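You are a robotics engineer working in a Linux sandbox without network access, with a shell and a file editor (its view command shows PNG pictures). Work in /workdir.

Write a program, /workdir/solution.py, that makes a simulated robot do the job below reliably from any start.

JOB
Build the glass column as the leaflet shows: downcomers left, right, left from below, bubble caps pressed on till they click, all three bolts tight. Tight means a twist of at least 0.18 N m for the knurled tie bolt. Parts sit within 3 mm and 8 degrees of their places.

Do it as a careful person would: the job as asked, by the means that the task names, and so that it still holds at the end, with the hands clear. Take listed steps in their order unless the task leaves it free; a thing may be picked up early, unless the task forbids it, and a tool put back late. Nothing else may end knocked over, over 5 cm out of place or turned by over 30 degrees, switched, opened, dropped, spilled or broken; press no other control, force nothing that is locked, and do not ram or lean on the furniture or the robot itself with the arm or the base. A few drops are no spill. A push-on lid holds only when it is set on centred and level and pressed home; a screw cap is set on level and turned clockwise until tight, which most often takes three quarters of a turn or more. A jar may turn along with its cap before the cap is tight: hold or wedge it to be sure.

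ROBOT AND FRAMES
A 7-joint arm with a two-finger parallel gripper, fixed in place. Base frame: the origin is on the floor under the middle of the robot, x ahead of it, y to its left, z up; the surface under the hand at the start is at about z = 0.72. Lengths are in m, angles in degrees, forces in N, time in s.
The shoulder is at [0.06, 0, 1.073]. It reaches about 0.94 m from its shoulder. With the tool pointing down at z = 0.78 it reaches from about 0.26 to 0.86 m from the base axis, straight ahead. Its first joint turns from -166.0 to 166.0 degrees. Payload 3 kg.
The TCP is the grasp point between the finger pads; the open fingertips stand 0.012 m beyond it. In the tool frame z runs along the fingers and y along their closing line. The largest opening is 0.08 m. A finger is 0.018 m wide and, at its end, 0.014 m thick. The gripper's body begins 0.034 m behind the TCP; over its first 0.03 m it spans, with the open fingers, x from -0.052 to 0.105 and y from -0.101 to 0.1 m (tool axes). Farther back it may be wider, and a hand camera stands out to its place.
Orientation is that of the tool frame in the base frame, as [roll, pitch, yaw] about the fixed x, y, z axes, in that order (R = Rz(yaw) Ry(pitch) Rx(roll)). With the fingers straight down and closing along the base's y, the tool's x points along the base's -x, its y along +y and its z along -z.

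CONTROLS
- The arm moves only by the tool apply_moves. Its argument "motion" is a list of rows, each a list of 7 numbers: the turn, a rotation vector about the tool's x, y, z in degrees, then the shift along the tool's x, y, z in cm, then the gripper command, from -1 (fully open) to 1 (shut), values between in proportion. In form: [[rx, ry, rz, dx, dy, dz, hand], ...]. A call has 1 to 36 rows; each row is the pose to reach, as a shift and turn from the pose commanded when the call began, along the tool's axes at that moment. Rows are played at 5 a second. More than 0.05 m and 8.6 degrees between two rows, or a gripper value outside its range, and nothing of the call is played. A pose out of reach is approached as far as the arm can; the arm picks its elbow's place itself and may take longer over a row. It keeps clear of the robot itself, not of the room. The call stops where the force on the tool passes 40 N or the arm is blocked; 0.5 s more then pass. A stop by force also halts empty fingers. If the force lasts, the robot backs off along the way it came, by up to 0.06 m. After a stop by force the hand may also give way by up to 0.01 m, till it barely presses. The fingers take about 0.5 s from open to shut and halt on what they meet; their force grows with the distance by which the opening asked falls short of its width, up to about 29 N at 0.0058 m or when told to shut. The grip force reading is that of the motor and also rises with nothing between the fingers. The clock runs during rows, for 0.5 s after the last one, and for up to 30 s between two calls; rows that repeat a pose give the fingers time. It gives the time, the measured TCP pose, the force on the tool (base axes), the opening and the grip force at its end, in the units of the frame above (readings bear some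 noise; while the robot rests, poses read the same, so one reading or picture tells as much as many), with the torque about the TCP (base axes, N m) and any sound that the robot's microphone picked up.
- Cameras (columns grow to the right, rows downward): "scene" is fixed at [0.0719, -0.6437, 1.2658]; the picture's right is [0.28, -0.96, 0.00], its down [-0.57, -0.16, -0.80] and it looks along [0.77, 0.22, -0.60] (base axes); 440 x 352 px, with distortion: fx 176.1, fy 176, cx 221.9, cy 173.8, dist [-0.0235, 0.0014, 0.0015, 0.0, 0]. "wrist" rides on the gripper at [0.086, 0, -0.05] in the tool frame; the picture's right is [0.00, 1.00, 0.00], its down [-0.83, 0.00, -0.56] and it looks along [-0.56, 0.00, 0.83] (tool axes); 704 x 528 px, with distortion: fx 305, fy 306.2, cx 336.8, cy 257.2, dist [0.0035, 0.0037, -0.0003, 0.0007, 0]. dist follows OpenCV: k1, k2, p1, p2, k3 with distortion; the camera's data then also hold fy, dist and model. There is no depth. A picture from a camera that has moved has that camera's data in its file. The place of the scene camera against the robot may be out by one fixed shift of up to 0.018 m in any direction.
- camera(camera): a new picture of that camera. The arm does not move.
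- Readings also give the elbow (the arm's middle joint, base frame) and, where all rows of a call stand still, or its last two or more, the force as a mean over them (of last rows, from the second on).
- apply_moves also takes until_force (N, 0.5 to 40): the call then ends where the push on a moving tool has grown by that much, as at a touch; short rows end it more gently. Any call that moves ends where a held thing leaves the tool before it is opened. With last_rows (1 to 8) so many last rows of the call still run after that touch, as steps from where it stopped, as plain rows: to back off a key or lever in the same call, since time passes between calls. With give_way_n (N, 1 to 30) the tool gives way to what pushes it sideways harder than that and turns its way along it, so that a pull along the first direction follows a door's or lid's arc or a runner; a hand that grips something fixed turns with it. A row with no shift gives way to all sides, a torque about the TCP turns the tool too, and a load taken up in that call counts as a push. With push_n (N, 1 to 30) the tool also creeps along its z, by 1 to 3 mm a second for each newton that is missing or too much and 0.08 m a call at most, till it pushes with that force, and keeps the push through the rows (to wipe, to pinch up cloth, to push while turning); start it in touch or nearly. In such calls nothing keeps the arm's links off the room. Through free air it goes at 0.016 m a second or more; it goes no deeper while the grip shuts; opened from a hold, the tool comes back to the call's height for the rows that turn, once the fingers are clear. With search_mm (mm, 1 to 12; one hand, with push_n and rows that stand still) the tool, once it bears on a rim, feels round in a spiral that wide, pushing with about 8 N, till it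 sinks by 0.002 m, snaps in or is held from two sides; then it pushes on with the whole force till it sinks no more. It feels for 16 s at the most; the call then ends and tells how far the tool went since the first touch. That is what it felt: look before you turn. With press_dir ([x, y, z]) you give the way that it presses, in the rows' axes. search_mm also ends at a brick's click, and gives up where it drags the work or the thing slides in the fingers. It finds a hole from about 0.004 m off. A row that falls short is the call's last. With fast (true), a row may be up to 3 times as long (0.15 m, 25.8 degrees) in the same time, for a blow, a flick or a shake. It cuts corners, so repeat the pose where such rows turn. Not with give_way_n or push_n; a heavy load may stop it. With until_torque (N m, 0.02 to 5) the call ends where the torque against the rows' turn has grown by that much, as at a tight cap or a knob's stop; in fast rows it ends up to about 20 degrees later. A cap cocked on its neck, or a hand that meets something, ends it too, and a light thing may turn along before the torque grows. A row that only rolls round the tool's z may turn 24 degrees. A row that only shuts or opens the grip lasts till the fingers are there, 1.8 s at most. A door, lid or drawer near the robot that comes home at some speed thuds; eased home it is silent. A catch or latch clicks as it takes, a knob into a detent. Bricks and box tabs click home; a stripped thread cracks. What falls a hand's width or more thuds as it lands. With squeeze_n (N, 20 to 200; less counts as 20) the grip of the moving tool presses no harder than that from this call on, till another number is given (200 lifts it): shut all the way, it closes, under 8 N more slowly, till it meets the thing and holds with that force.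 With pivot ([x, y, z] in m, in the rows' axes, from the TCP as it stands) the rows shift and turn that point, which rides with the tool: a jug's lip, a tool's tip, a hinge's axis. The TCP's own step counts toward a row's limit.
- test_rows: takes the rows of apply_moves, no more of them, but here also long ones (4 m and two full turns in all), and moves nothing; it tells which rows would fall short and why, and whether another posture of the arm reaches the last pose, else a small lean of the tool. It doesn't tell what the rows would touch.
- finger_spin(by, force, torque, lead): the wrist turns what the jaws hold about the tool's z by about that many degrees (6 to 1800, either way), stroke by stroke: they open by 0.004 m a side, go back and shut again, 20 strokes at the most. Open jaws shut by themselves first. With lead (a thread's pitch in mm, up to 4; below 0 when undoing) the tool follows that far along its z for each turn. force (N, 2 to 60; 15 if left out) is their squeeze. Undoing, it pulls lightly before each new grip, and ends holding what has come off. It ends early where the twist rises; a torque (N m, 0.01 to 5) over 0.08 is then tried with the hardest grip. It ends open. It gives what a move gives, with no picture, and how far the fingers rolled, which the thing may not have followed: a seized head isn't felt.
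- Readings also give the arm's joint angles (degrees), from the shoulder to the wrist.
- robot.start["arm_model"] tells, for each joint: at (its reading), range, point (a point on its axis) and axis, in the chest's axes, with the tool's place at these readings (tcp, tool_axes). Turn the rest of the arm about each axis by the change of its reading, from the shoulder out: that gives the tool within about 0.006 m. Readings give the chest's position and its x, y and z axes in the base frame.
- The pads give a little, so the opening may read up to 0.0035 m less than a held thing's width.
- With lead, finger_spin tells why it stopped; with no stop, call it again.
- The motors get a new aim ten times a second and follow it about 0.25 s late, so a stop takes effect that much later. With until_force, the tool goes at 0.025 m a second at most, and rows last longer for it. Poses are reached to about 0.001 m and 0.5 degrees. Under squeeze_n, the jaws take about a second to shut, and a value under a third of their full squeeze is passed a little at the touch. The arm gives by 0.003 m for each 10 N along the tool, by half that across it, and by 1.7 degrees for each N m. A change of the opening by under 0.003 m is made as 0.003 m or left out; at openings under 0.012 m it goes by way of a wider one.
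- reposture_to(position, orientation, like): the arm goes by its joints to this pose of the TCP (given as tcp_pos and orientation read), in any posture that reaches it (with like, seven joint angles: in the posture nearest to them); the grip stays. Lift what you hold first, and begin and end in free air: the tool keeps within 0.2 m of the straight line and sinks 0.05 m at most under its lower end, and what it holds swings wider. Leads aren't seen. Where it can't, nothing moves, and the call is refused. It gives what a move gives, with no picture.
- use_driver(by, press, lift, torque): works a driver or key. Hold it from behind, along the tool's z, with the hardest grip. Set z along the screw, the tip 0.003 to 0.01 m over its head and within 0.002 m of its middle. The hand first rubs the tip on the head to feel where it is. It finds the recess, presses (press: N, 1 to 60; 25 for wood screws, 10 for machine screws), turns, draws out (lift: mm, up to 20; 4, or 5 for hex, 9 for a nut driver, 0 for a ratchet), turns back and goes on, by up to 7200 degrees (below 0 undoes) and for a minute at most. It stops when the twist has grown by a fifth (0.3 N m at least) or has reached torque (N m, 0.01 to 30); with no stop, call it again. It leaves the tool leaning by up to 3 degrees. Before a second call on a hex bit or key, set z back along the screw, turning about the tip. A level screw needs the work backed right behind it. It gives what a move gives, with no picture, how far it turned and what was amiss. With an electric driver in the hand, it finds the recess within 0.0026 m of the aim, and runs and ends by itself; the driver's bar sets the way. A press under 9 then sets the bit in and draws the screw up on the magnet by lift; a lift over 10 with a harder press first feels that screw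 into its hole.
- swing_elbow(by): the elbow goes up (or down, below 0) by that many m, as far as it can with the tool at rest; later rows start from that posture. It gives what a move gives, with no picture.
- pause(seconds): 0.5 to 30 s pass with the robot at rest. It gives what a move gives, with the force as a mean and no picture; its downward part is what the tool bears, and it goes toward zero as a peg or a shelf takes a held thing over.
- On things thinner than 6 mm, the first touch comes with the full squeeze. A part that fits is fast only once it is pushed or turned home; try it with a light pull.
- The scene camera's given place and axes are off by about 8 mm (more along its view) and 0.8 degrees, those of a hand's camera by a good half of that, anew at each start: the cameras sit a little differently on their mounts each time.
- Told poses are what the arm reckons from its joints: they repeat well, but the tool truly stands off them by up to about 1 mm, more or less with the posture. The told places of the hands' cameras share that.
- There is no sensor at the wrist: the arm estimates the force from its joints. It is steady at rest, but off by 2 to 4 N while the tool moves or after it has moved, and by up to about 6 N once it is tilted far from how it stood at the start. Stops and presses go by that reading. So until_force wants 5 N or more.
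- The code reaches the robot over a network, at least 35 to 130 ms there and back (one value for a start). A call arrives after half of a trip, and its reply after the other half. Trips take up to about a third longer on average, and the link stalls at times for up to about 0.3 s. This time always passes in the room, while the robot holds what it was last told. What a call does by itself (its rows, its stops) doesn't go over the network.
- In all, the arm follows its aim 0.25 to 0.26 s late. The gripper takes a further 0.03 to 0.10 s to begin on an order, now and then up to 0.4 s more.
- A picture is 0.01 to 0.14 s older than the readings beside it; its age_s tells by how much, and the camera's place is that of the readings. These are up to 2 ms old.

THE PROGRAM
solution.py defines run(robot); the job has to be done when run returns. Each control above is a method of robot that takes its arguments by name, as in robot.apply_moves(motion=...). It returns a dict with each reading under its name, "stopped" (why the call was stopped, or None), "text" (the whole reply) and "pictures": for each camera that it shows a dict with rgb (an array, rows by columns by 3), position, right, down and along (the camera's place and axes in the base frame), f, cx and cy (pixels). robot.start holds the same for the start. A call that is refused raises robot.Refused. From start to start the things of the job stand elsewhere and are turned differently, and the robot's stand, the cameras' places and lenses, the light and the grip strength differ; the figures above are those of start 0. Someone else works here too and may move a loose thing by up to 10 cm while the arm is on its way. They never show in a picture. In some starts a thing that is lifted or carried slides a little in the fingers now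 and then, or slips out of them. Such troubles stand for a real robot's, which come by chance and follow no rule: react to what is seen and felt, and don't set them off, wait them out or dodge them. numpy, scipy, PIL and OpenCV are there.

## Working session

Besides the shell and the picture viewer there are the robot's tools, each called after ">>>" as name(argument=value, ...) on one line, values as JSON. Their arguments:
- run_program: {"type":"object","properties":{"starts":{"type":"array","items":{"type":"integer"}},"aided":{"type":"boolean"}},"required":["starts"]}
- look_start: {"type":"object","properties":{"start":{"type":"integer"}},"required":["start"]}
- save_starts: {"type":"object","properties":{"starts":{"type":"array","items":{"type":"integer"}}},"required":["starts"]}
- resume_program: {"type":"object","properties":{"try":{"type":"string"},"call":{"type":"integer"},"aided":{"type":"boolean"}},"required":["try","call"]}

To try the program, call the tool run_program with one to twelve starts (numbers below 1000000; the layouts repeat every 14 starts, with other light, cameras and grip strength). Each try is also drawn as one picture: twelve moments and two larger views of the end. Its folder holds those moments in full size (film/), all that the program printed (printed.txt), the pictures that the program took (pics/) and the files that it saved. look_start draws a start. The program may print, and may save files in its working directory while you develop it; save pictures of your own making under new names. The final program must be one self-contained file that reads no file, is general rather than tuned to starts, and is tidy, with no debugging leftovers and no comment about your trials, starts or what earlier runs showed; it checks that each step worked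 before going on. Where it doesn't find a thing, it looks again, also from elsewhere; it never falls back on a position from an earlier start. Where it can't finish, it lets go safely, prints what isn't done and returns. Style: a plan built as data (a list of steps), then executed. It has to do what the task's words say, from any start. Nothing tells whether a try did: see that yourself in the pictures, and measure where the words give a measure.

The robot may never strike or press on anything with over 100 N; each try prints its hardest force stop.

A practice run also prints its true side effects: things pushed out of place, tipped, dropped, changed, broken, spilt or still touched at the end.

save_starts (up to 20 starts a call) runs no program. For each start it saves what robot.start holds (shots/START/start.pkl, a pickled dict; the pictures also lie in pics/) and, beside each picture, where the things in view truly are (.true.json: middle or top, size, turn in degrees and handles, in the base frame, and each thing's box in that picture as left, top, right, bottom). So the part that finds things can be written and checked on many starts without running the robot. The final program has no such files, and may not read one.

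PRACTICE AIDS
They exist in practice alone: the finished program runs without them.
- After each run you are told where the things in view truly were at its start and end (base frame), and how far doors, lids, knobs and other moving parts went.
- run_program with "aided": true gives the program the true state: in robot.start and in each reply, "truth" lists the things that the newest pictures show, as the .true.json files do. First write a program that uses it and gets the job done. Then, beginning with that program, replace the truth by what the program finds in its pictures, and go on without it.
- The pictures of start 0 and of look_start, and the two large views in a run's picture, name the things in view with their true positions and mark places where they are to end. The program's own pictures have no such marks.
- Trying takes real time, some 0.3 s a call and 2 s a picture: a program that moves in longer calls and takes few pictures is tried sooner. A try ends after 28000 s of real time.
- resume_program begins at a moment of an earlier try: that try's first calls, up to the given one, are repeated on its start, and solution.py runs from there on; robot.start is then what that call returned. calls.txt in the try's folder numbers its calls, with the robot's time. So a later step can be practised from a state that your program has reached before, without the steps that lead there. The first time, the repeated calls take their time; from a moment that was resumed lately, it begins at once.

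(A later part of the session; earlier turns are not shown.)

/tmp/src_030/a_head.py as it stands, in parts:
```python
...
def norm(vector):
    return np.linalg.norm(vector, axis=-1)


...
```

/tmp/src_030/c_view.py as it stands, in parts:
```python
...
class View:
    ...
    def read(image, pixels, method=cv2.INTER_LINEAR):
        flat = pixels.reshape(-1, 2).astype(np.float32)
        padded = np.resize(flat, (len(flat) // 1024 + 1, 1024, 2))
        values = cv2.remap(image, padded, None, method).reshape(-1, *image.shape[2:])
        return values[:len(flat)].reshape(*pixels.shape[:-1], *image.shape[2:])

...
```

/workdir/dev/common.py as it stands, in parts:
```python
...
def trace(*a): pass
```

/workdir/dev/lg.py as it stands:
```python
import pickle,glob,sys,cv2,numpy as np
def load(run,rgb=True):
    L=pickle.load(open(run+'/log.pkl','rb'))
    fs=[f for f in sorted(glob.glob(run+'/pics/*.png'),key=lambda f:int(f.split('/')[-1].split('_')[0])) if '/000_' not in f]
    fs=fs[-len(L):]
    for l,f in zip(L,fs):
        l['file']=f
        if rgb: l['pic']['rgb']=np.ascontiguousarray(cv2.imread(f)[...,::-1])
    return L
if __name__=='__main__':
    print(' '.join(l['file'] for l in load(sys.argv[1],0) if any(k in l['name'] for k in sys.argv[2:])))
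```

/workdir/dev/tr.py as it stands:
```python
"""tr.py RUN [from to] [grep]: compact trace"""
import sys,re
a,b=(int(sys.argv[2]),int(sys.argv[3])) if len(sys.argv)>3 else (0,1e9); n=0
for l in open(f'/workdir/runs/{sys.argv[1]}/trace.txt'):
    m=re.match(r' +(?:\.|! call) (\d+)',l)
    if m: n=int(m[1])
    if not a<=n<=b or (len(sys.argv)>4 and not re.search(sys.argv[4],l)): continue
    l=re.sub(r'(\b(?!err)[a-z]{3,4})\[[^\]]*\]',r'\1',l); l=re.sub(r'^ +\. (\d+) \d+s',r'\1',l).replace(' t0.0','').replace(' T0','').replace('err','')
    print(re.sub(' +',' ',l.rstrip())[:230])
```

>>> run_program(starts=[96,97,99,102,104,105,109,110], aided=true)

```text
start 96: the program ran to its end; ended at 1215 s after 776 calls; force stops 0; side effects: none; picture: runs/031_start96/film.png
truly, at the start (base frame, m): sight glass middle [0.765, 0.475, 0.749], turned -90.0 degrees; bubble plate middle [0.77, 0.28, 0.75], turned 90.0 degrees; brass downcomer middle [0.595, -0.04, 0.75], turned -90.0 degrees; sight glass middle [0.765, 0.38, 0.749], turned -90.0 degrees; bubble plate middle [0.68, 0.28, 0.75], turned -90.0 degrees; brass downcomer middle [0.595, -0.095, 0.75], turned -90.0 degrees; sight glass middle [0.68, 0.458, 0.749], turned -1.0 degrees; bubble plate middle [0.59, 0.28, 0.75], turned 90.0 degrees; brass downcomer middle [0.595, -0.15, 0.75], turned -90.0 degrees; sight glass middle [0.665, 0.38, 0.749], turned -90.0 degrees; three-lobed head flange middle [0.648, -0.235, 0.757], turned -90.0 degrees; dial thermometer middle [0.528, -0.127, 0.751], turned -59.0 degrees; bubble cap middle [0.623, -0.006, 0.741], turned 30.0 degrees; bubble cap middle [0.655, -0.095, 0.741], turned -90.0 degrees; bubble cap middle [0.672, -0.149, 0.741],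 turned -35.0 degrees; knurled tie bolt middle [0.77, -0.05, 0.821], turned -90.0 degrees
truly, at the end (base frame, m): sight glass middle [0.641, 0.109, 0.806], turned -74.0 degrees; bubble plate middle [0.641, 0.11, 0.792], turned 90.0 degrees; sight glass middle [0.64, 0.109, 0.843], turned -17.0 degrees; bubble plate middle [0.641, 0.109, 0.829], turned -90.0 degrees; sight glass middle [0.64, 0.109, 0.769], turned -105.0 degrees; three-lobed head flange middle [0.653, 0.109, 0.91], turned -90.0 degrees; dial thermometer middle [0.64, 0.109, 0.927], turned -87.0 degrees; knurled tie bolt middle [0.692, 0.11, 0.828], turned -107.0 degrees; knurled tie bolt middle [0.614, 0.155, 0.828], turned -53.0 degrees; knurled tie bolt middle [0.614, 0.065, 0.828], turned -67.0 degrees; column foot middle [0.645, 0.11, 0.744], turned -90.0 degrees; column kit board middle [0.67, 0.11, 0.748], turned -90.0 degrees
 the glass is no longer where it was | DROP glass h27 1mm T0 | DROP bolt h52 3mm T1 |the column is built

start 97: the program ran to its end; ended at 1280 s after 860 calls; force stops 0; side effects: none; picture: runs/031_start97/film.png
truly, at the start (base frame, m): sight glass middle [0.912, -0.17, 0.749], turned -135.0 degrees; bubble plate middle [0.778, -0.311, 0.75], turned 45.0 degrees; brass downcomer middle [0.428, -0.414, 0.75], turned -135.0 degrees; sight glass middle [0.845, -0.237, 0.749], turned -135.0 degrees; bubble plate middle [0.714, -0.247, 0.75], turned -135.0 degrees; brass downcomer middle [0.389, -0.453, 0.75], turned -135.0 degrees; sight glass middle [0.821, -0.052, 0.749], turned -100.0 degrees; bubble plate middle [0.651, -0.184, 0.75], turned 45.0 degrees; brass downcomer middle [0.35, -0.491, 0.75], turned -135.0 degrees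; sight glass middle [0.758, -0.144, 0.749], turned 100.0 degrees; three-lobed head flange middle [0.327, -0.589, 0.757], turned -135.0 degrees; dial thermometer middle [0.6, -0.511, 0.751], turned 44.0 degrees; bubble cap middle [0.471, -0.44, 0.741], turned 33.0 degrees; bubble cap middle [0.431, -0.495, 0.741], turned -135.0 degrees; bubble cap middle [0.392, -0.534, 0.741], turned -135.0 degrees; knurled tie bolt middle [0.545, -0.544, 0.821], turned -135.0 degrees
truly, at the end (base frame, m): sight glass middle [0.567, -0.34, 0.806], turned -91.0 degrees; bubble plate middle [0.566, -0.339, 0.829], turned -135.0 degrees; sight glass middle [0.566, -0.339, 0.843], turned -147.0 degrees; sight glass middle [0.566, -0.339, 0.769], turned 84.0 degrees; three-lobed head flange middle [0.575, -0.348, 0.91], turned -135.0 degrees; dial thermometer middle [0.566, -0.339, 0.927], turned -133.0 degrees; knurled tie bolt middle [0.602, -0.376, 0.828], turned -168.0 degrees; knurled tie bolt middle [0.579, -0.289, 0.828], turned -98.0 degrees; knurled tie bolt middle [0.515, -0.352, 0.828], turned -121.0 degrees; column foot middle [0.569, -0.343, 0.744], turned -135.0 degrees; column kit board middle [0.587, -0.361, 0.748], turned -135.0 degrees
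 DROP glass h57 3mm T0 | DROP downc h29 1mm T0 | DROP glass h57 3mm T0 | DROP therm h54 3mm T0 | the thermometer is no longer where it was |the column is built

start 99: the program ran to its end; ended at 1744 s after 1098 calls; force stops 0; side effects: none; picture: runs/031_start99/film.png
truly, at the start (base frame, m): sight glass middle [0.769, 0.495, 0.749], turned 77.0 degrees; bubble plate middle [0.77, 0.28, 0.75], turned 90.0 degrees; brass downcomer middle [0.595, -0.04, 0.75], turned -90.0 degrees; sight glass middle [0.765, 0.38, 0.749], turned -90.0 degrees; bubble plate middle [0.68, 0.28, 0.75], turned -90.0 degrees; brass downcomer middle [0.595, -0.095, 0.75], turned -90.0 degrees; sight glass middle [0.654, 0.527, 0.749], turned 134.0 degrees; bubble plate middle [0.59, 0.28, 0.75], turned 90.0 degrees; brass downcomer middle [0.595, -0.15, 0.75], turned -90.0 degrees; sight glass middle [0.64, 0.424, 0.749], turned -154.0 degrees; three-lobed head flange middle [0.648, -0.235, 0.757], turned -90.0 degrees; dial thermometer middle [0.812, 0.043, 0.751], turned -88.0 degrees; bubble cap middle [0.749, -0.011, 0.741], turned -17.0 degrees; bubble cap middle [0.64, -0.094, 0.741], turned -168.0 degrees; bubble cap middle [0.738, -0.177, 0.741], turned -37.0 degrees; knurled tie bolt middle [0.77, -0.05, 0.821], turned -90.0 degrees
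truly, at the end (base frame, m): sight glass middle [0.64, 0.11, 0.843], turned 125.0 degrees; bubble plate middle [0.64, 0.11, 0.865], turned 90.0 degrees; sight glass middle [0.64, 0.11, 0.769], turned -106.0 degrees; bubble plate middle [0.64, 0.11, 0.792], turned 88.0 degrees; sight glass middle [0.64, 0.11, 0.879], turned 163.0 degrees; bubble plate middle [0.64, 0.11, 0.829], turned -89.0 degrees; sight glass middle [0.641, 0.11, 0.806], turned -170.0 degrees; three-lobed head flange middle [0.653, 0.11, 0.909], turned -90.0 degrees; dial thermometer middle [0.64, 0.11, 0.926], turned -87.0 degrees; knurled tie bolt middle [0.692, 0.11, 0.828], turned -168.0 degrees; knurled tie bolt middle [0.614, 0.155, 0.828], turned -130.0 degrees; knurled tie bolt middle [0.614, 0.065, 0.828], turned 170.0 degrees; column foot middle [0.645, 0.11, 0.744], turned -90.0 degrees; column kit board middle [0.67, 0.11, 0.748], turned -90.0 degrees
 stopped in row 12: the held thing left the tool | stopped in row 12: the held thing left the tool | the plate is not to be seen in its place | DROP plate h26 5mm T8 | stopped in row 4: the held thing left the tool | DROP downc h26 1mm T0 | DROP cap h41 2mm T0 | DROP flang h29 19mm T9 | stopped in row 5: the held thing left the tool | DROP therm h31 1mm T0 |the column is built

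start 102: the program ran to its end; ended at 1381 s after 914 calls; force stops 0; side effects: none; picture: runs/031_start102/film.png
truly, at the start (base frame, m): sight glass middle [0.742, 0.518, 0.749], turned -44.0 degrees; bubble plate middle [0.77, 0.28, 0.75], turned 90.0 degrees; brass downcomer middle [0.613, 0.0, 0.748], turned 178.0 degrees; sight glass middle [0.765, 0.38, 0.749], turned -90.0 degrees; bubble plate middle [0.68, 0.28, 0.75], turned -90.0 degrees; brass downcomer middle [0.595, -0.095, 0.75], turned -90.0 degrees; sight glass middle [0.639, 0.478, 0.749], turned 125.0 degrees; bubble plate middle [0.59, 0.28, 0.75], turned 90.0 degrees; brass downcomer middle [0.595, -0.15, 0.75], turned -90.0 degrees; sight glass middle [0.685, 0.384, 0.749], turned 83.0 degrees; three-lobed head flange middle [0.648, -0.235, 0.757], turned -90.0 degrees; dial thermometer middle [0.53, 0.029, 0.751], turned 16.0 degrees; bubble cap middle [0.707, -0.011, 0.741], turned -80.0 degrees; bubble cap middle [0.655, -0.095, 0.741], turned -90.0 degrees; bubble cap middle [0.655, -0.15, 0.741], turned -90.0 degrees; knurled tie bolt middle [0.77, -0.05, 0.821], turned -90.0 degrees
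truly, at the end (base frame, m): sight glass middle [0.641, 0.11, 0.806], turned -60.0 degrees; sight glass middle [0.64, 0.11, 0.843], turned 124.0 degrees; sight glass middle [0.64, 0.109, 0.769], turned 53.0 degrees; three-lobed head flange middle [0.652, 0.11, 0.91], turned -91.0 degrees; dial thermometer middle [0.64, 0.11, 0.927], turned -86.0 degrees; knurled tie bolt middle [0.692, 0.109, 0.828], turned -110.0 degrees; knurled tie bolt middle [0.614, 0.155, 0.828], turned -42.0 degrees; knurled tie bolt middle [0.613, 0.065, 0.828], turned -26.0 degrees; column foot middle [0.645, 0.11, 0.744], turned -90.0 degrees; column kit board middle [0.67, 0.11, 0.748], turned -90.0 degrees
 DROP glass h31 1mm T0 | DROP glass h57 1mm T0 | DROP bolt h55 1mm T1 | DROP therm h52 2mm T0 |the column is built

start 104: the program ran to its end; ended at 1192 s after 781 calls; force stops 0; side effects: none; picture: runs/031_start104/film.png
truly, at the start (base frame, m): sight glass middle [0.806, -0.276, 0.749], turned -135.0 degrees; bubble plate middle [0.672, -0.417, 0.75], turned 45.0 degrees; brass downcomer middle [0.322, -0.52, 0.75], turned -135.0 degrees; sight glass middle [0.748, -0.359, 0.749], turned -137.0 degrees; bubble plate middle [0.608, -0.354, 0.75], turned -135.0 degrees; brass downcomer middle [0.283, -0.559, 0.75], turned -135.0 degrees; sight glass middle [0.733, -0.172, 0.749], turned 176.0 degrees; bubble plate middle [0.544, -0.29, 0.75], turned 45.0 degrees; brass downcomer middle [0.244, -0.598, 0.75], turned -135.0 degrees; sight glass middle [0.642, -0.256, 0.749], turned 108.0 degrees; three-lobed head flange middle [0.221, -0.695, 0.757], turned -135.0 degrees; dial thermometer middle [0.504, -0.609, 0.751], turned 27.0 degrees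; bubble cap middle [0.424, -0.585, 0.741], turned 85.0 degrees; bubble cap middle [0.325, -0.601, 0.741], turned -135.0 degrees; bubble cap middle [0.282, -0.622, 0.741], turned -78.0 degrees; knurled tie bolt middle [0.438, -0.651, 0.821], turned -135.0 degrees
truly, at the end (base frame, m): sight glass middle [0.46, -0.447, 0.843], turned -93.0 degrees; bubble plate middle [0.46, -0.447, 0.866], turned 44.0 degrees; sight glass middle [0.459, -0.447, 0.806], turned -167.0 degrees; bubble plate middle [0.459, -0.447, 0.792], turned 45.0 degrees; sight glass middle [0.46, -0.446, 0.88], turned 114.0 degrees; bubble plate middle [0.459, -0.447, 0.829], turned -136.0 degrees; sight glass middle [0.459, -0.446, 0.769], turned 93.0 degrees; three-lobed head flange middle [0.469, -0.455, 0.91], turned -135.0 degrees; dial thermometer middle [0.46, -0.446, 0.927], turned -132.0 degrees; knurled tie bolt middle [0.496, -0.483, 0.828], turned -143.0 degrees; knurled tie bolt middle [0.473, -0.395, 0.828], turned -128.0 degrees; knurled tie bolt middle [0.409, -0.459, 0.828], turned -111.0 degrees; column foot middle [0.463, -0.449, 0.744], turned -135.0 degrees; column kit board middle [0.481, -0.467, 0.748], turned -135.0 degrees
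 stopped in row 4: the held thing left the tool | DROP bolt h48 2mm T1 | DROP bolt h52 1mm T1 |the column is built

start 105: the program ran to its end; ended at 1308 s after 831 calls; force stops 0; side effects: none; picture: runs/031_start105/film.png
truly, at the start (base frame, m): sight glass middle [0.753, 0.518, 0.749], turned 17.0 degrees; bubble plate middle [0.77, 0.28, 0.75], turned 90.0 degrees; brass downcomer middle [0.595, -0.04, 0.75], turned -90.0 degrees; sight glass middle [0.776, 0.373, 0.749], turned 28.0 degrees; bubble plate middle [0.68, 0.28, 0.75], turned -90.0 degrees; brass downcomer middle [0.595, -0.095, 0.75], turned -90.0 degrees; sight glass middle [0.631, 0.49, 0.749], turned -16.0 degrees; bubble plate middle [0.59, 0.28, 0.75], turned 90.0 degrees; brass downcomer middle [0.595, -0.15, 0.75], turned -90.0 degrees; sight glass middle [0.674, 0.386, 0.749], turned -36.0 degrees; three-lobed head flange middle [0.648, -0.235, 0.757], turned -90.0 degrees; dial thermometer middle [0.802, 0.112, 0.752], turned -3.0 degrees; bubble cap middle [0.626, -0.055, 0.741], turned -92.0 degrees; bubble cap middle [0.655, -0.095, 0.741], turned -90.0 degrees; bubble cap middle [0.655, -0.15, 0.741], turned -90.0 degrees; knurled tie bolt middle [0.77, -0.05, 0.821], turned -90.0 degrees
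truly, at the end (base frame, m): sight glass middle [0.639, 0.11, 0.88], turned -103.0 degrees; bubble plate middle [0.639, 0.11, 0.866], turned 90.0 degrees; sight glass middle [0.64, 0.11, 0.806], turned 57.0 degrees; bubble plate middle [0.64, 0.11, 0.792], turned 89.0 degrees; sight glass middle [0.64, 0.11, 0.843], turned -90.0 degrees; bubble plate middle [0.64, 0.11, 0.829], turned -91.0 degrees; sight glass middle [0.64, 0.11, 0.769], turned -52.0 degrees; three-lobed head flange middle [0.653, 0.11, 0.91], turned -91.0 degrees; dial thermometer middle [0.64, 0.11, 0.927], turned -87.0 degrees; knurled tie bolt middle [0.692, 0.109, 0.828], turned -130.0 degrees; knurled tie bolt middle [0.614, 0.155, 0.828], turned -46.0 degrees; knurled tie bolt middle [0.613, 0.065, 0.828], turned -75.0 degrees; column foot middle [0.645, 0.11, 0.744], turned -90.0 degrees; column kit board middle [0.67, 0.11, 0.748], turned -90.0 degrees
 DROP downc h58 2mm T0 | stopped in row 4: the held thing left the tool | DROP cap h56 0mm T0 |the column is built

start 109: the program ran to its end; ended at 1319 s after 832 calls; force stops 0; side effects: none; picture: runs/031_start109/film.png
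truly, at the start (base frame, m): sight glass middle [0.782, 0.511, 0.749], turned -42.0 degrees; bubble plate middle [0.77, 0.28, 0.75], turned 90.0 degrees; brass downcomer middle [0.595, -0.04, 0.75], turned -90.0 degrees; sight glass middle [0.796, 0.367, 0.749], turned -172.0 degrees; bubble plate middle [0.68, 0.28, 0.75], turned -90.0 degrees; brass downcomer middle [0.595, -0.095, 0.75], turned -90.0 degrees; sight glass middle [0.658, 0.526, 0.749], turned 176.0 degrees; bubble plate middle [0.59, 0.28, 0.75], turned 90.0 degrees; brass downcomer middle [0.595, -0.15, 0.75], turned -90.0 degrees; sight glass middle [0.684, 0.364, 0.749], turned 11.0 degrees; three-lobed head flange middle [0.648, -0.235, 0.757], turned -90.0 degrees; dial thermometer middle [0.5, -0.062, 0.736], turned 95.0 degrees; bubble cap middle [0.637, -0.015, 0.741], turned -13.0 degrees; bubble cap middle [0.655, -0.095, 0.741], turned -90.0 degrees; bubble cap middle [0.655, -0.15, 0.741], turned -90.0 degrees; knurled tie bolt middle [0.77, -0.05, 0.821], turned -90.0 degrees
truly, at the end (base frame, m): sight glass middle [0.64, 0.11, 0.806], turned -127.0 degrees; bubble plate middle [0.64, 0.11, 0.792], turned 89.0 degrees; sight glass middle [0.64, 0.11, 0.843], turned -155.0 degrees; bubble plate middle [0.64, 0.111, 0.829], turned -90.0 degrees; sight glass middle [0.64, 0.11, 0.769], turned -4.0 degrees; three-lobed head flange middle [0.652, 0.11, 0.91], turned -90.0 degrees; dial thermometer middle [0.64, 0.11, 0.927], turned -87.0 degrees; knurled tie bolt middle [0.692, 0.11, 0.828], turned -115.0 degrees; knurled tie bolt middle [0.614, 0.155, 0.828], turned -42.0 degrees; knurled tie bolt middle [0.613, 0.065, 0.828], turned -70.0 degrees; column foot middle [0.645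, 0.11, 0.744], turned -90.0 degrees; column kit board middle [0.67, 0.11, 0.748], turned -90.0 degrees
 DROP bolt h41 1mm T1 | DROP therm h38 2mm T65 | the thermometer does not sit as it should |the column is built

start 110: the program ran to its end; ended at 2270 s after 1389 calls; force stops 0; side effects: none; picture: runs/031_start110/film.png
truly, at the start (base frame, m): sight glass middle [0.765, 0.475, 0.749], turned -90.0 degrees; bubble plate middle [0.77, 0.28, 0.75], turned 90.0 degrees; brass downcomer middle [0.595, -0.04, 0.75], turned -90.0 degrees; sight glass middle [0.765, 0.38, 0.749], turned -90.0 degrees; bubble plate middle [0.68, 0.28, 0.75], turned -90.0 degrees; brass downcomer middle [0.595, -0.095, 0.75], turned -90.0 degrees; sight glass middle [0.68, 0.458, 0.749], turned -1.0 degrees; bubble plate middle [0.59, 0.28, 0.75], turned 90.0 degrees; brass downcomer middle [0.595, -0.15, 0.75], turned -90.0 degrees; sight glass middle [0.665, 0.38, 0.749], turned -90.0 degrees; three-lobed head flange middle [0.648, -0.235, 0.757], turned -90.0 degrees; dial thermometer middle [0.528, -0.127, 0.751], turned -59.0 degrees; bubble cap middle [0.623, -0.006, 0.741], turned 30.0 degrees; bubble cap middle [0.655, -0.095, 0.741], turned -90.0 degrees; bubble cap middle [0.672, -0.149, 0.741], turned -35.0 degrees; knurled tie bolt middle [0.77, -0.05, 0.821], turned -90.0 degrees
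truly, at the end (base frame, m): sight glass middle [0.645, 0.109, 0.88], turned -62.0 degrees; bubble plate middle [0.645, 0.108, 0.866], turned 88.0 degrees; sight glass middle [0.645, 0.108, 0.806], turned -72.0 degrees; bubble plate middle [0.645, 0.109, 0.792], turned 87.0 degrees; sight glass middle [0.645, 0.108, 0.843], turned -62.0 degrees; bubble plate middle [0.645, 0.108, 0.829], turned -90.0 degrees; sight glass middle [0.644, 0.109, 0.769], turned -107.0 degrees; three-lobed head flange middle [0.657, 0.109, 0.91], turned -91.0 degrees; dial thermometer middle [0.644, 0.109, 0.927], turned -87.0 degrees; knurled tie bolt middle [0.696, 0.109, 0.832], turned -40.0 degrees; knurled tie bolt middle [0.619, 0.155, 0.828], turned -105.0 degrees; knurled tie bolt middle [0.618, 0.065, 0.828], turned -149.0 degrees; column foot middle [0.649, 0.11, 0.744], turned -91.0 degrees; column kit board middle [0.672, 0.109, 0.748], turned -90.0 degrees
 DROP plate h28 1mm T0 | the glass does not go into its place | DROP flang h39 13mm T0 | DROP bolt h37 2mm T1 | DROP bolt h37 1mm T1 | bolt 1 has not gone down as far as it was turned | bolt 1 has not gone down as far as it was turned | bolt 1 has not gone down as far as it was turned | bolt 1 has not gone down as far as it was turned | DROP therm h25 1mm T0 |the column is built
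```

```bash
cd /workdir/dev; python tr.py 031_start110 0 9999 'foot foot|does not|DROP|call|^fit|run down|not gone|placed (bolt|flan|glas)|review' | cut -c1-170 | head -80; grep -h swing ../runs/031*/trace.txt | awk 'NR%6==0' | cut -c1-150 | head -20
```

```text
36 foot foot s88; [-0.05 -0.47 0. ] -0.09
fit glass 1
54 placed glas s90 [-0.1,-0.3,0.1]; [-0.1 -0.32 0.09] 0.01
fit plate 1
 DROP plate h28 1mm
fit plate 1
92 foot foot s89; [-0.31 -0.42 0. ] -0.08
96 review glas s91 [0.2,-0.5,0.2]; [-0.2 -0.92 0.09]
fit downcomer 1
fit cap 1
fit glass 2
 the glass does not go into its place
fit glass 2
216 foot foot s80; [-0.51 -0.63 0. ] -0.08
220 review plat s79 [-0.2,0.1,-0.2] y82/88; [1.1 1.24 1.66]
239 placed glas s77 [0.1,0.1,-0.4]; [0.58 0.4 1.45] -0.00
fit plate 2
fit downcomer 2
fit cap 2
fit glass 3
317 placed glas s74 [0.3,-0.2,0.1]; [ 0.28 -0.18 0.14] 0.01
fit plate 3
fit downcomer 3
fit cap 3
fit glass 4
395 placed glas s77 [-0.1,0.1,-0.4]; [ 0.6 -0.71 -0.01] 0.00
fit flange
 DROP flang h39 13mm
fit flange
433 foot foot s81 [0.2,-0.4,0.5] y0/-90; [ 0.21 -0.44 0. ] -0.19
437 review glas s85 [0.3,-0.4,0.1]; [ 0.6 -0.76 0.49]
455 placed flan s88 [0.1,0.4,-0.7] y-1/-91; [ 1.18 -0.52 -0.32] -0.71
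fit bolt 1
475 placed bolt s82 t1.4 [0.2,0.6,0.2] T2 y-0/-124; [ 0.01 0.13 -0.79] -0.07
fit bolt 2
 DROP bolt h37 2mm T1
fit bolt 2
514 foot foot s73 [-0.4,-0.4,0.5] y0/-90; [-0.41 -0.4 0. ] -0.08
518 review flan s87 [-0.1,0.1,-0.4] y-0/-90; [-0.27 -0.3 0.3 ]
540 placed bolt s80 t1.3 [-0.3,0.8,0.0] T1 y0/0; [ 0.04 -0.21 -0.93] 0.11
fit bolt 3
 DROP bolt h37 1mm T1
fit bolt 3
578 foot foot s67 [0.4,-0.5,0.5] y0/-90; [ 0.41 -0.52 0. ] -0.14
582 review flan s74 [0.1,-0.0,-0.8] y0/-90; [ 0.01 -0.53 -0.08]
603 placed bolt s70 t1.2 [-0.1,0.9,-0.1] T1 y0/-90; [-0.08 -0.23 -1.13] 0.18
659 run down bolt s78 t2.0 [-0.7,-0.4,0.8] T2 y-0/-50; [ 0.38 -1.98 6.41]
 bolt 1 has not gone down as far as it was turned
715 run down bolt s76 t1.9 [-0.4,0.7,0.6] T2 y0/177; [ 0.92 -1.5 6.12]
 bolt 1 has not gone down as far as it was turned
762 run down bolt s74 t2.0 [-0.6,0.0,0.5] T2 y-0/123; [ 0.63 -1.41 6.08]
 bolt 1 has not gone down as far as it was turned
813 run down bolt s82 t1.8 [-0.9,0.6,0.8] T2 y-0/85; [-0.12 -1.68 6.31]
 bolt 1 has not gone down as far as it was turned
865 run down bolt s51 t1.8 [-1.1,0.8,-5.2] T1 y-0/-18; [-0.44 -1.5 0.36]
923 run down bolt s80 t0.9 [-2.2,-0.2,-1.4] y0/134; [-1.64 3.92 -0.67]
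990 run down bolt s77 [-0.3,0.5,-4.1] y0/-38; [-1.91 2.27 -3.15]
1299 review flan s62 [0.0,-0.0,-0.5] y-0/-91; [1.88 0.6 0.24]
fit the thermometer
1322 foot foot s73 [-0.1,-0.7,0.5] y-1/-91; [ 3.89 -0.61 0. ] -0.86
1326 review flan s55 [-0.3,0.3,-0.4] y-0/-91; [-4.16 0.96 0.25]
 DROP therm h25 1mm
fit the thermometer
1366 foot foot s65 [-0.3,-0.4,0.5] y-1/-91; [-0.23 0.3 0. ] -0.26
1370 review flan s64 [-0.1,0.0,-0.1] y-0/-91; [ 0.18 -0.29 0.58]
    . 887 0s swing_elbow -33.5 -17.0 [0.1 0.7 0.1] [0.  0.  0.1] 0.08 0.08 None
    . 74 0s swing_elbow -37.3 -29.4 [0.2 0.1 0.1] [0.  0.1 0. ] 0.04 0.04 None
    . 787 0s swing_elbow -34.3 -34.3 [0. 0. 0.] [0. 0. 0.] 0.0356 0.0356 None
    . 665 0s swing_elbow -32.2 -23.4 [ 0.   0.3 -0.1] [0.  0.  0.1] 0.0363 0.0363 None
    . 1362 0s swing_elbow -38.5 -25.7 [0.2 0.1 0.1] [ 0.  -0.1  0. ] 0.0799 0.0799 None
```

```bash
cd /workdir/dev; python tr.py 031_start110 100 200 'placed|lowered' | cut -c1-150; python tr.py 031_start110 456 476 | cut -c1-170;  python tr.py 031_start110 525 660 'hand|lined|lowered|stroke'| cut -c1-110; python - <<'E'
from common import *
L=load('../runs/031_start110',0)
for l in L:
    if l['n']>465 and any(k in l['name'] for k in('placed','run down','review')):
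        print(l['n'],[(q['name'][-4:],q['centre'],q['tilt']) for q in l['truth'] if any(k in q['name'] for k in('bolt','flange','foot')) and q['centre'][1]>0])
E
python - <<'E'
import glob,re,numpy as np,collections
D=collections.defaultdict(list)
for f in sorted(glob.glob('/workdir/runs/019*/trace.txt')+glob.glob('/workdir/runs/02[238]*/trace.txt')+glob.glob('/workdir/runs/031*/trace.txt')):
    s=open(f).read()
    M=re.findall(r'lowered \[(.*?)\].*\n.*placed bolt\[.*?\] s(\d+) t([\d.]+) err(\[.*?\]) T(\d+).*?; \[(.*?)\]',s)
    print(f[14:25],' | '.join('%.1f T%s z%.1f'%(float(m[0].split()[2]),m[4],float(m[5].split()[2])-eval(m[3])[2]) for m in M),'NOT' if 'not gone' in s else '')
E
```

```text
110 lowered [-0.03 0.13 -0.53] [2.6 0.3 0.2]
115 placed plat s72 [-1.3,-0.2,-1.8] y90/90; [-0.38 -0.23 -1.93] 0.11
129 lowered [-0.05 -0.17 1.38] [-1.5 -0.2 5.1]
135 placed down s84 [0.3,0.9,-0.6]; [0.7 0.04 1.26] -0.00
148 lowered [ 0.25 -0.26 2.2 ] [-0.7 0. 3.9]
171 lowered [ 0.49 -0.23 1.84] [ 0.8 -0.6 5.9]
176 lowered [0.39 0.27 2.04] [ 1.3 -0.2 6.5]
181 lowered [0.81 0. 2.27] [0.2 0.3 1.2]
186 lowered [-0.24 -0.17 2.02] [-1.1 -0.7 4.5]
192 lowered [-0.12 0.04 0.1 ] [-0.8 -0.3 1.8]
459 examined bolt s85 [0.0,0.4,-0.1] y-0/-90;
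459 way 0.34 h15 l0 h-30 l-1
464 in hand bolt s73 t0.1 [0.4,0.6,0.3] y-0/-90; bolt s71 t0.1 [0.5,0.6,-0.1] y-0/-90;
466 in hand bolt s73 t1.1 [0.4,0.2,0.1] T1 y-45/-135; bolt s52 t1.1 [0.4,0.2,-0.5] T1 y-45/-135;
467 lined up [ 0.27 -0.59 5.55]
470 lowered [ 0.12 -0.02 -0.78] [-0.3 0. 0. ]
475 placed bolt s82 t1.4 [0.2,0.6,0.2] T2 y-0/-124; [ 0.01 0.13 -0.79] -0.07
fit bolt 2
475 way 0.31 h-45 l0 h-30 l-1
527 in hand bolt s71 t1.3 [0.4,1.0,0.3] T1 y0/-90; bolt s68 t1.3 [0.4,1.1,-0.1] T1 y0/-90;
529 in hand bolt s69 t1.2 [-0.1,0.6,-0.3] T1 y90/0; bolt s71 t1.2 [-0.2,0.7,-0.7] T1 y90/0;
532 lined up [ 0.02 -1.49 4.93]
535 lowered [ 0.32 -0.52 -0.99] [0.4 2.9 0.3]
549 in hand bolt s78 t0.1 [-0.5,0.5,-0.0] y-0/-90; bolt s28 t0.1 [-0.6,0.4,-10.5] y-0/-90;
591 in hand bolt s74 t1.1 [0.2,-0.1,0.3] T1 y0/-90; bolt s67 t1.1 [0.2,-0.0,-0.2] T1 y0/-90;
593 in hand bolt s72 t0.8 [-0.2,0.1,0.2] T2 y-0/-90; bolt s70 t0.8 [-0.2,0.1,-0.3] T2 y-0/-90;
594 lined up [-0.09 0.52 5.03]
597 lowered [ 1.24 -0.28 1.51] [-2.6 0.5 7.4]
608 stroke bolt 1 262.40 False [-2.6 0.2 4.3]
614 stroke bolt 1 524.55 False [-2.1 -0.2 3. ]
620 stroke bolt 1 786.75 False [-2.2 -0.5 3.6]
625 stroke bolt 1 917.80 True [-0.3 -0.7 0.6]
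630 stroke bolt 1 1179.75 False [-2.6 0.9 5. ]
636 stroke bolt 1 1356.60 True [ 0.2 0.9 -0.4]
642 stroke bolt 1 1618.92 False [-2.5 -0.6 3.2]
648 stroke bolt 1 1853.83 True [ 0. -1. 2.]
654 stroke bolt 1 2080.15 False [-1.8 0.2 3.3]
475 [('ange', [0.655, 0.108, 0.91], 0), ('bolt', [0.693, 0.108, 0.834], 2), ('foot', [0.645, 0.11, 0.744], 0)]
518 [('ange', [0.655, 0.108, 0.91], 0), ('bolt', [0.693, 0.108, 0.834], 2), ('foot', [0.645, 0.11, 0.744], 0)]
540 [('ange', [0.655, 0.108, 0.91], 0), ('bolt', [0.693, 0.108, 0.834], 2), ('bolt', [0.616, 0.153, 0.834], 1), ('foot', [0.645, 0.11, 0.744], 0)]
582 [('ange', [0.655, 0.108, 0.91], 0), ('bolt', [0.693, 0.108, 0.834], 2), ('bolt', [0.616, 0.153, 0.834], 1), ('foot', [0.645, 0.11, 0.744], 0)]
603 [('ange', [0.656, 0.108, 0.91], 0), ('bolt', [0.694, 0.109, 0.834], 2), ('bolt', [0.616, 0.153, 0.834], 1), ('bolt', [0.616, 0.063, 0.834], 1), ('foot', [0.645, 0.11, 0.744], 0)]
659 [('ange', [0.656, 0.108, 0.91], 0), ('bolt', [0.694, 0.108, 0.834], 2), ('bolt', [0.617, 0.155, 0.834], 3), ('bolt', [0.614, 0.065, 0.834], 0), ('foot', [0.645, 0.11, 0.744], 0)]
715 [('ange', [0.656, 0.108, 0.91], 0), ('bolt', [0.694, 0.107, 0.834], 2), ('bolt', [0.617, 0.155, 0.834], 2), ('bolt', [0.614, 0.065, 0.834], 0), ('foot', [0.645, 0.11, 0.744], 0)]
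762 [('ange', [0.656, 0.109, 0.91], 0), ('bolt', [0.694, 0.108, 0.834], 2), ('bolt', [0.617, 0.155, 0.834], 2), ('bolt', [0.614, 0.065, 0.834], 0), ('foot', [0.645, 0.11, 0.744], 0)]
813 [('ange', [0.655, 0.108, 0.91], 0), ('bolt', [0.694, 0.107, 0.834], 2), ('bolt', [0.617, 0.155, 0.834], 2), ('bolt', [0.614, 0.065, 0.834], 0), ('foot', [0.645, 0.11, 0.744], 0)]
865 [('ange', [0.655, 0.108, 0.91], 0), ('bolt', [0.694, 0.107, 0.834], 1), ('bolt', [0.617, 0.155, 0.834], 2), ('bolt', [0.614, 0.065, 0.834], 0), ('foot', [0.645, 0.11, 0.744], 0)]
923 [('ange', [0.655, 0.11, 0.91], 0), ('bolt', [0.694, 0.11, 0.834], 0), ('bolt', [0.617, 0.156, 0.829], 0), ('bolt', [0.615, 0.066, 0.834], 0), ('foot', [0.647, 0.111, 0.744], 0)]
990 [('ange', [0.656, 0.109, 0.91], 0), ('bolt', [0.695, 0.109, 0.834], 0), ('bolt', [0.617, 0.155, 0.829], 0), ('bolt', [0.616, 0.065, 0.829], 0), ('foot', [0.648, 0.109, 0.744], 0)]
1299 [('ange', [0.657, 0.109, 0.91], 0), ('bolt', [0.696, 0.109, 0.832], 0), ('bolt', [0.619, 0.155, 0.828], 0), ('bolt', [0.618, 0.065, 0.828], 0), ('foot', [0.649, 0.11, 0.744], 0)]
1326 [('ange', [0.657, 0.109, 0.91], 0), ('bolt', [0.696, 0.109, 0.832], 0), ('bolt', [0.619, 0.155, 0.828], 0), ('bolt', [0.618, 0.065, 0.828], 0), ('foot', [0.649, 0.11, 0.744], 0)]
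1370 [('ange', [0.657, 0.109, 0.91], 0), ('bolt', [0.696, 0.109, 0.832], 0), ('bolt', [0.619, 0.155, 0.828], 0), ('bolt', [0.618, 0.065, 0.828], 0), ('foot', [0.649, 0.11, 0.744], 0)]
1388 [('ange', [0.657, 0.109, 0.91], 0), ('bolt', [0.696, 0.109, 0.832], 0), ('bolt', [0.619, 0.155, 0.828], 0), ('bolt', [0.618, 0.065, 0.828], 0), ('foot', [0.649, 0.11, 0.744], 0)]
019_start28 -0.1 T0 z-1.0 | 0.0 T0 z-1.0 | -0.1 T0 z-1.0 
019_start29  
019_start30 -0.6 T0 z-1.0 | -0.0 T0 z-1.0 | -0.0 T0 z-1.0 
019_start31 0.0 T0 z-1.0 | -0.4 T0 z-1.0 | -0.6 T0 z-1.0 
019_start32 -0.9 T0 z-1.0 | -0.9 T0 z-1.0 | -0.5 T0 z-1.0 
019_start33 -0.3 T0 z-1.0 | -0.4 T0 z-1.0 | -0.1 T0 z-1.0 
019_start34  
019_start35 -0.7 T0 z-1.0 | -0.1 T0 z-1.0 | -0.3 T0 z-1.0 
019_start36 0.0 T0 z-1.0 | -0.6 T0 z-1.0 | -0.5 T0 z-1.0 
019_start37  
019_start38 -0.1 T0 z-1.0 | -0.3 T0 z-1.0 | -0.7 T0 z-1.0 
019_start39  
022_start40 -0.6 T0 z-1.0 | -0.1 T0 z-1.0 | -0.3 T0 z-1.0 
022_start41 0.0 T0 z-1.0 | 0.1 T0 z-1.0 | -0.1 T0 z-1.0 
022_start43 0.8 T0 z-1.0 | -0.2 T0 z-1.0 | -0.1 T0 z-1.0 
022_start48 -1.0 T0 z-1.0 | -0.8 T0 z-1.0 | -0.6 T0 z-1.0 
022_start49 0.3 T0 z-1.0 | -0.1 T0 z-1.0 | -0.6 T0 z-1.0 
022_start51 0.2 T0 z-1.0 | -0.1 T0 z-0.9 | -0.1 T0 z-1.0 
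022_start53 -0.2 T0 z-0.9 | -0.3 T0 z-1.0 | 0.3 T0 z-1.0 
022_start56 -0.4 T0 z-1.0 | 0.1 T0 z-1.0 | -0.4 T0 z-1.0 
022_start57 -0.6 T0 z-1.0 | -0.4 T0 z-1.0 | -0.2 T0 z-1.0 
022_start62 -1.0 T0 z-1.0 | -0.9 T0 z-1.0 | -0.4 T0 z-1.0 
022_start65 -0.1 T0 z-1.0 | -0.7 T0 z-1.0 | -0.5 T0 z-1.0 
022_start67 0.2 T0 z-1.0 | -0.4 T0 z-1.0 | -0.0 T0 z-1.0 
023_start70 -1.1 T0 z-1.0 | -0.7 T0 z-1.0 | 1.2 T0 z-1.0 
023_start71  
023_start73  
023_start74 -0.5 T0 z-1.0 | -0.0 T0 z-1.0 | 0.4 T0 z-1.0 
023_start76  
023_start77 -0.3 T0 z-1.0 | -0.5 T0 z-1.0 | -0.5 T0 z-1.0 
023_start79 -0.7 T0 z-1.0 | -0.3 T0 z-1.0 | 0.2 T0 z-1.0 
023_start82 -0.3 T0 z-1.0 | 0.1 T0 z-1.0 | 0.1 T0 z-0.9 
028_start84 -0.3 T0 z-1.1 | -0.6 T0 z-1.0 | -0.4 T0 z-1.0 
028_start86 -0.5 T0 z-1.0 | -1.5 T0 z-1.0 | -0.6 T0 z-1.0 
028_start87  
028_start89 -1.1 T0 z-1.0 | -1.1 T0 z-1.0 | -1.0 T0 z-1.0 
028_start92 -0.4 T0 z-1.0 | 0.1 T0 z-1.1 | -0.6 T0 z-1.0 
028_start93  
028_start94 -0.4 T0 z-1.0 | 0.2 T0 z-1.0 | -0.2 T0 z-1.0 
028_start96 -0.5 T0 z-1.0 | -0.3 T0 z-1.0 | 0.2 T0 z-1.0 
031_start10 -0.8 T0 z-1.0 | -0.2 T0 z-1.0 | 0.4 T0 z-1.0 
031_start10 -0.8 T0 z-1.0 | -0.8 T0 z-1.0 | -0.6 T0 z-1.0 
031_start10 -0.2 T0 z-1.0 | 0.1 T0 z-1.0 | 0.0 T0 z-1.0 
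031_start10 -0.2 T0 z-1.0 | 0.2 T0 z-1.0 | -0.6 T0 z-1.0 
031_start11 -0.8 T2 z-1.0 | -1.0 T1 z-0.9 | 1.5 T1 z-1.0 NOT
031_start96 -0.4 T0 z-1.0 | -0.3 T0 z-1.0 | -0.9 T0 z-1.0 
031_start97 -0.6 T0 z-1.0 | -0.2 T0 z-1.0 | -0.9 T0 z-0.9 
031_start99 -0.1 T0 z-1.0 | -0.2 T0 z-1.0 | -0.7 T0 z-1.0 
```

```bash
cd /workdir/dev; python - <<'E'
from common import *
L=load('../runs/031_start110',0)
print(L[10]['off']*1000,L[10]['mount'])
for l in L:
    if l['n']<465 and any(k in l['name'] for k in('placed','review')):
        print(l['n'],[(q['name'][-5:-3],*((np.array(q['centre'])-[.64,.11,0])*1000).round().astype(int).tolist(),q['tilt']) for q in sorted(l['truth'],key=lambda q:q['centre'][2]) if any(k in q['name'] for k in('glass','flange','plate')) and norm(np.array(q['centre'][:2])-[.64,.11])<.02])
E
grep -E "placed (glas|plat|flan)|mount" ../runs/031_start110/trace.txt | cut -c1-130;  python tr.py 031_start110 135 395 'pressed|touched|lowered|^fit' | cut -c1-80
```

```text
[ 0.69 -1.21  0.55] [-2.91  1.92 -1.55  0.24  0.46  0.04]
54 [('gl', 0, 0, 769, 0)]
96 [('gl', 0, 0, 769, 0)]
115 [('gl', 0, 0, 769, 0), ('pl', 1, 0, 792, 0)]
135 [('gl', 0, 0, 769, 0), ('pl', 1, -1, 792, 0)]
220 [('gl', 0, 0, 769, 0), ('pl', 1, 1, 792, 0)]
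239 [('gl', 0, 0, 769, 0), ('pl', 1, 1, 792, 0), ('gl', 1, 1, 806, 0)]
258 [('gl', 0, 0, 769, 0), ('pl', 1, 1, 792, 0), ('gl', 1, 0, 806, 0), ('pl', 1, 0, 829, 0)]
276 [('gl', 0, 0, 769, 0), ('pl', 1, 0, 792, 0), ('gl', 1, 0, 806, 0), ('pl', 1, -1, 829, 0)]
317 [('gl', 0, 0, 769, 0), ('pl', 1, 0, 792, 0), ('gl', 1, 0, 806, 0), ('pl', 1, -1, 829, 0), ('gl', 0, 0, 843, 0)]
335 [('gl', 0, 0, 769, 0), ('pl', 1, 0, 792, 0), ('gl', 1, 0, 806, 0), ('pl', 1, -1, 829, 0), ('gl', 1, -1, 843, 0), ('pl', 1, -1, 866, 0)]
353 [('gl', 0, 0, 769, 0), ('pl', 1, 0, 792, 0), ('gl', 1, 0, 806, 0), ('pl', 1, -1, 829, 0), ('gl', 2, -1, 843, 0), ('pl', 2, -1, 866, 0)]
395 [('gl', 1, 0, 769, 0), ('pl', 1, 0, 792, 0), ('gl', 1, -1, 806, 0), ('pl', 2, -1, 829, 0), ('gl', 2, -1, 843, 0), ('pl', 2, -1, 866, 0), ('gl', 1, -1, 880, 0)]
437 [('gl', 1, 0, 769, 0), ('pl', 1, 0, 792, 0), ('gl', 1, -1, 806, 0), ('pl', 2, -1, 829, 0), ('gl', 2, -1, 843, 0), ('pl', 2, -1, 866, 0), ('gl', 1, -1, 880, 0)]
455 [('gl', 1, 0, 769, 0), ('pl', 1, 0, 792, 0), ('gl', 1, -1, 806, 0), ('pl', 2, -1, 829, 0), ('gl', 2, -1, 843, 0), ('pl', 2, -1, 866, 0), ('gl', 2, -2, 880, 0), ('la', 15, -2, 910, 0)]
    . 14 22s mount [-2.91  1.92 -1.55  0.24  0.46  0.04] foot[640.7,108.8,732.5] s89 t0.0 err[-0.0,0.0,0.5] T0 y0/-90; [ 0.69 -1.2
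    . 54 91s placed glas[640.6,108.5,752.6] s90 t0.0 err[-0.1,-0.3,0.1] T0; [-0.1  -0.32  0.09] 0.01
    . 115 185s placed plat[640.4,108.6,779.7] s72 t0.0 err[-1.3,-0.2,-1.8] T0 y90/90; [-0.38 -0.23 -1.93] 0.11
    . 239 388s placed glas[641.7,109.9,789.1] s77 t0.0 err[0.1,0.1,-0.4] T0; [0.58 0.4  1.45] -0.00
    . 258 414s placed plat[641.1,108.4,818.5] s80 t0.0 err[-0.6,-0.4,-0.1] T0 y-89/-90; [-0.05 -0.92  0.34] 0.43
    . 317 501s placed glas[641.0,108.6,826.6] s74 t0.0 err[0.3,-0.2,0.1] T0; [ 0.28 -0.18  0.14] 0.01
    . 335 524s placed plat[641.4,108.3,855.2] s73 t0.0 err[-0.3,0.5,-0.4] T0 y89/89; [ 0.71 -0.48 -0.46] -0.72
    . 395 613s placed glas[641.6,107.9,863.2] s77 t0.0 err[-0.1,0.1,-0.4] T0; [ 0.6  -0.71 -0.01] 0.00
    . 455 699s placed flan[642.8,107.3,891.8] s88 t0.0 err[0.1,0.4,-0.7] T0 y-1/-91; [ 1.18 -0.52 -0.32] -0.71
fit cap 1
148 lowered [ 0.25 -0.26 2.2 ] [-0.7 0. 3.9]
153 touched [ 0.35 -0.02 4.2 ] [-1.2 -0.1 2.3]
154 pressed [0.55 0.08 3.7 ] [-4.6 0.1 15.3]
155 pressed [ 0.65 -0.32 3.1 ] [-4.5 -0.7 17.8] snap
156 pressed [ 0.55 -0.22 2.7 ] [-6.5 -0.4 20. ] snap
fit glass 2
171 lowered [ 0.49 -0.23 1.84] [ 0.8 -0.6 5.9]
176 lowered [0.39 0.27 2.04] [ 1.3 -0.2 6.5]
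181 lowered [0.81 0. 2.27] [0.2 0.3 1.2]
186 lowered [-0.24 -0.17 2.02] [-1.1 -0.7 4.5]
192 lowered [-0.12 0.04 0.1 ] [-0.8 -0.3 1.8]
fit glass 2
233 lowered [0.33 0.35 1.71] [-1.7 -0.5 4.7]
fit plate 2
253 lowered [ 0.29 -0.36 -0.34] [-0.3 0.7 0.3]
fit downcomer 2
271 lowered [ 0.44 -0. -0.39] [0.9 0. 1.7]
fit cap 2
289 lowered [0.24 0.41 0.1 ] [ 0.6 -0.1 1. ]
293 touched [0.74 0.08 2.11] [-1.4 0.1 6. ] snap
294 pressed [0.74 0.08 2.01] [-2.9 -0.2 10. ] snap
295 pressed [0.84 0.08 2.01] [-4.1 -0.6 13.9] snap
296 pressed [0.84 0.08 1.91] [-2.1 -0.8 15.3] snap
fit glass 3
311 lowered [0.71 0.35 0.32] [-0.7 0.7 3.2]
fit plate 3
330 lowered [ 0.02 -0.39 0.3 ] [1.1 1. 2.5]
fit downcomer 3
348 lowered [ 0.04 -0.05 -0.59] [0.4 0.5 3.2]
fit cap 3
366 lowered [0.91 0.18 0.27] [-1.7 2.2 2.2]
370 touched [ 0.4 -0.11 2.53] [-1.3 0.7 2.1] snap
371 pressed [ 0.8 -0.01 2.43] [-3.3 1.1 12.4] snap
372 pressed [ 0.8 -0.01 2.33] [-3.2 1. 14.7] snap
373 pressed [0.8 0.09 2.33] [-2.7 -0.3 16.1] snap
fit glass 4
389 lowered [ 0.27 -0.5 0.11] [-0.3 -0.9 3.1]
fit flange
```

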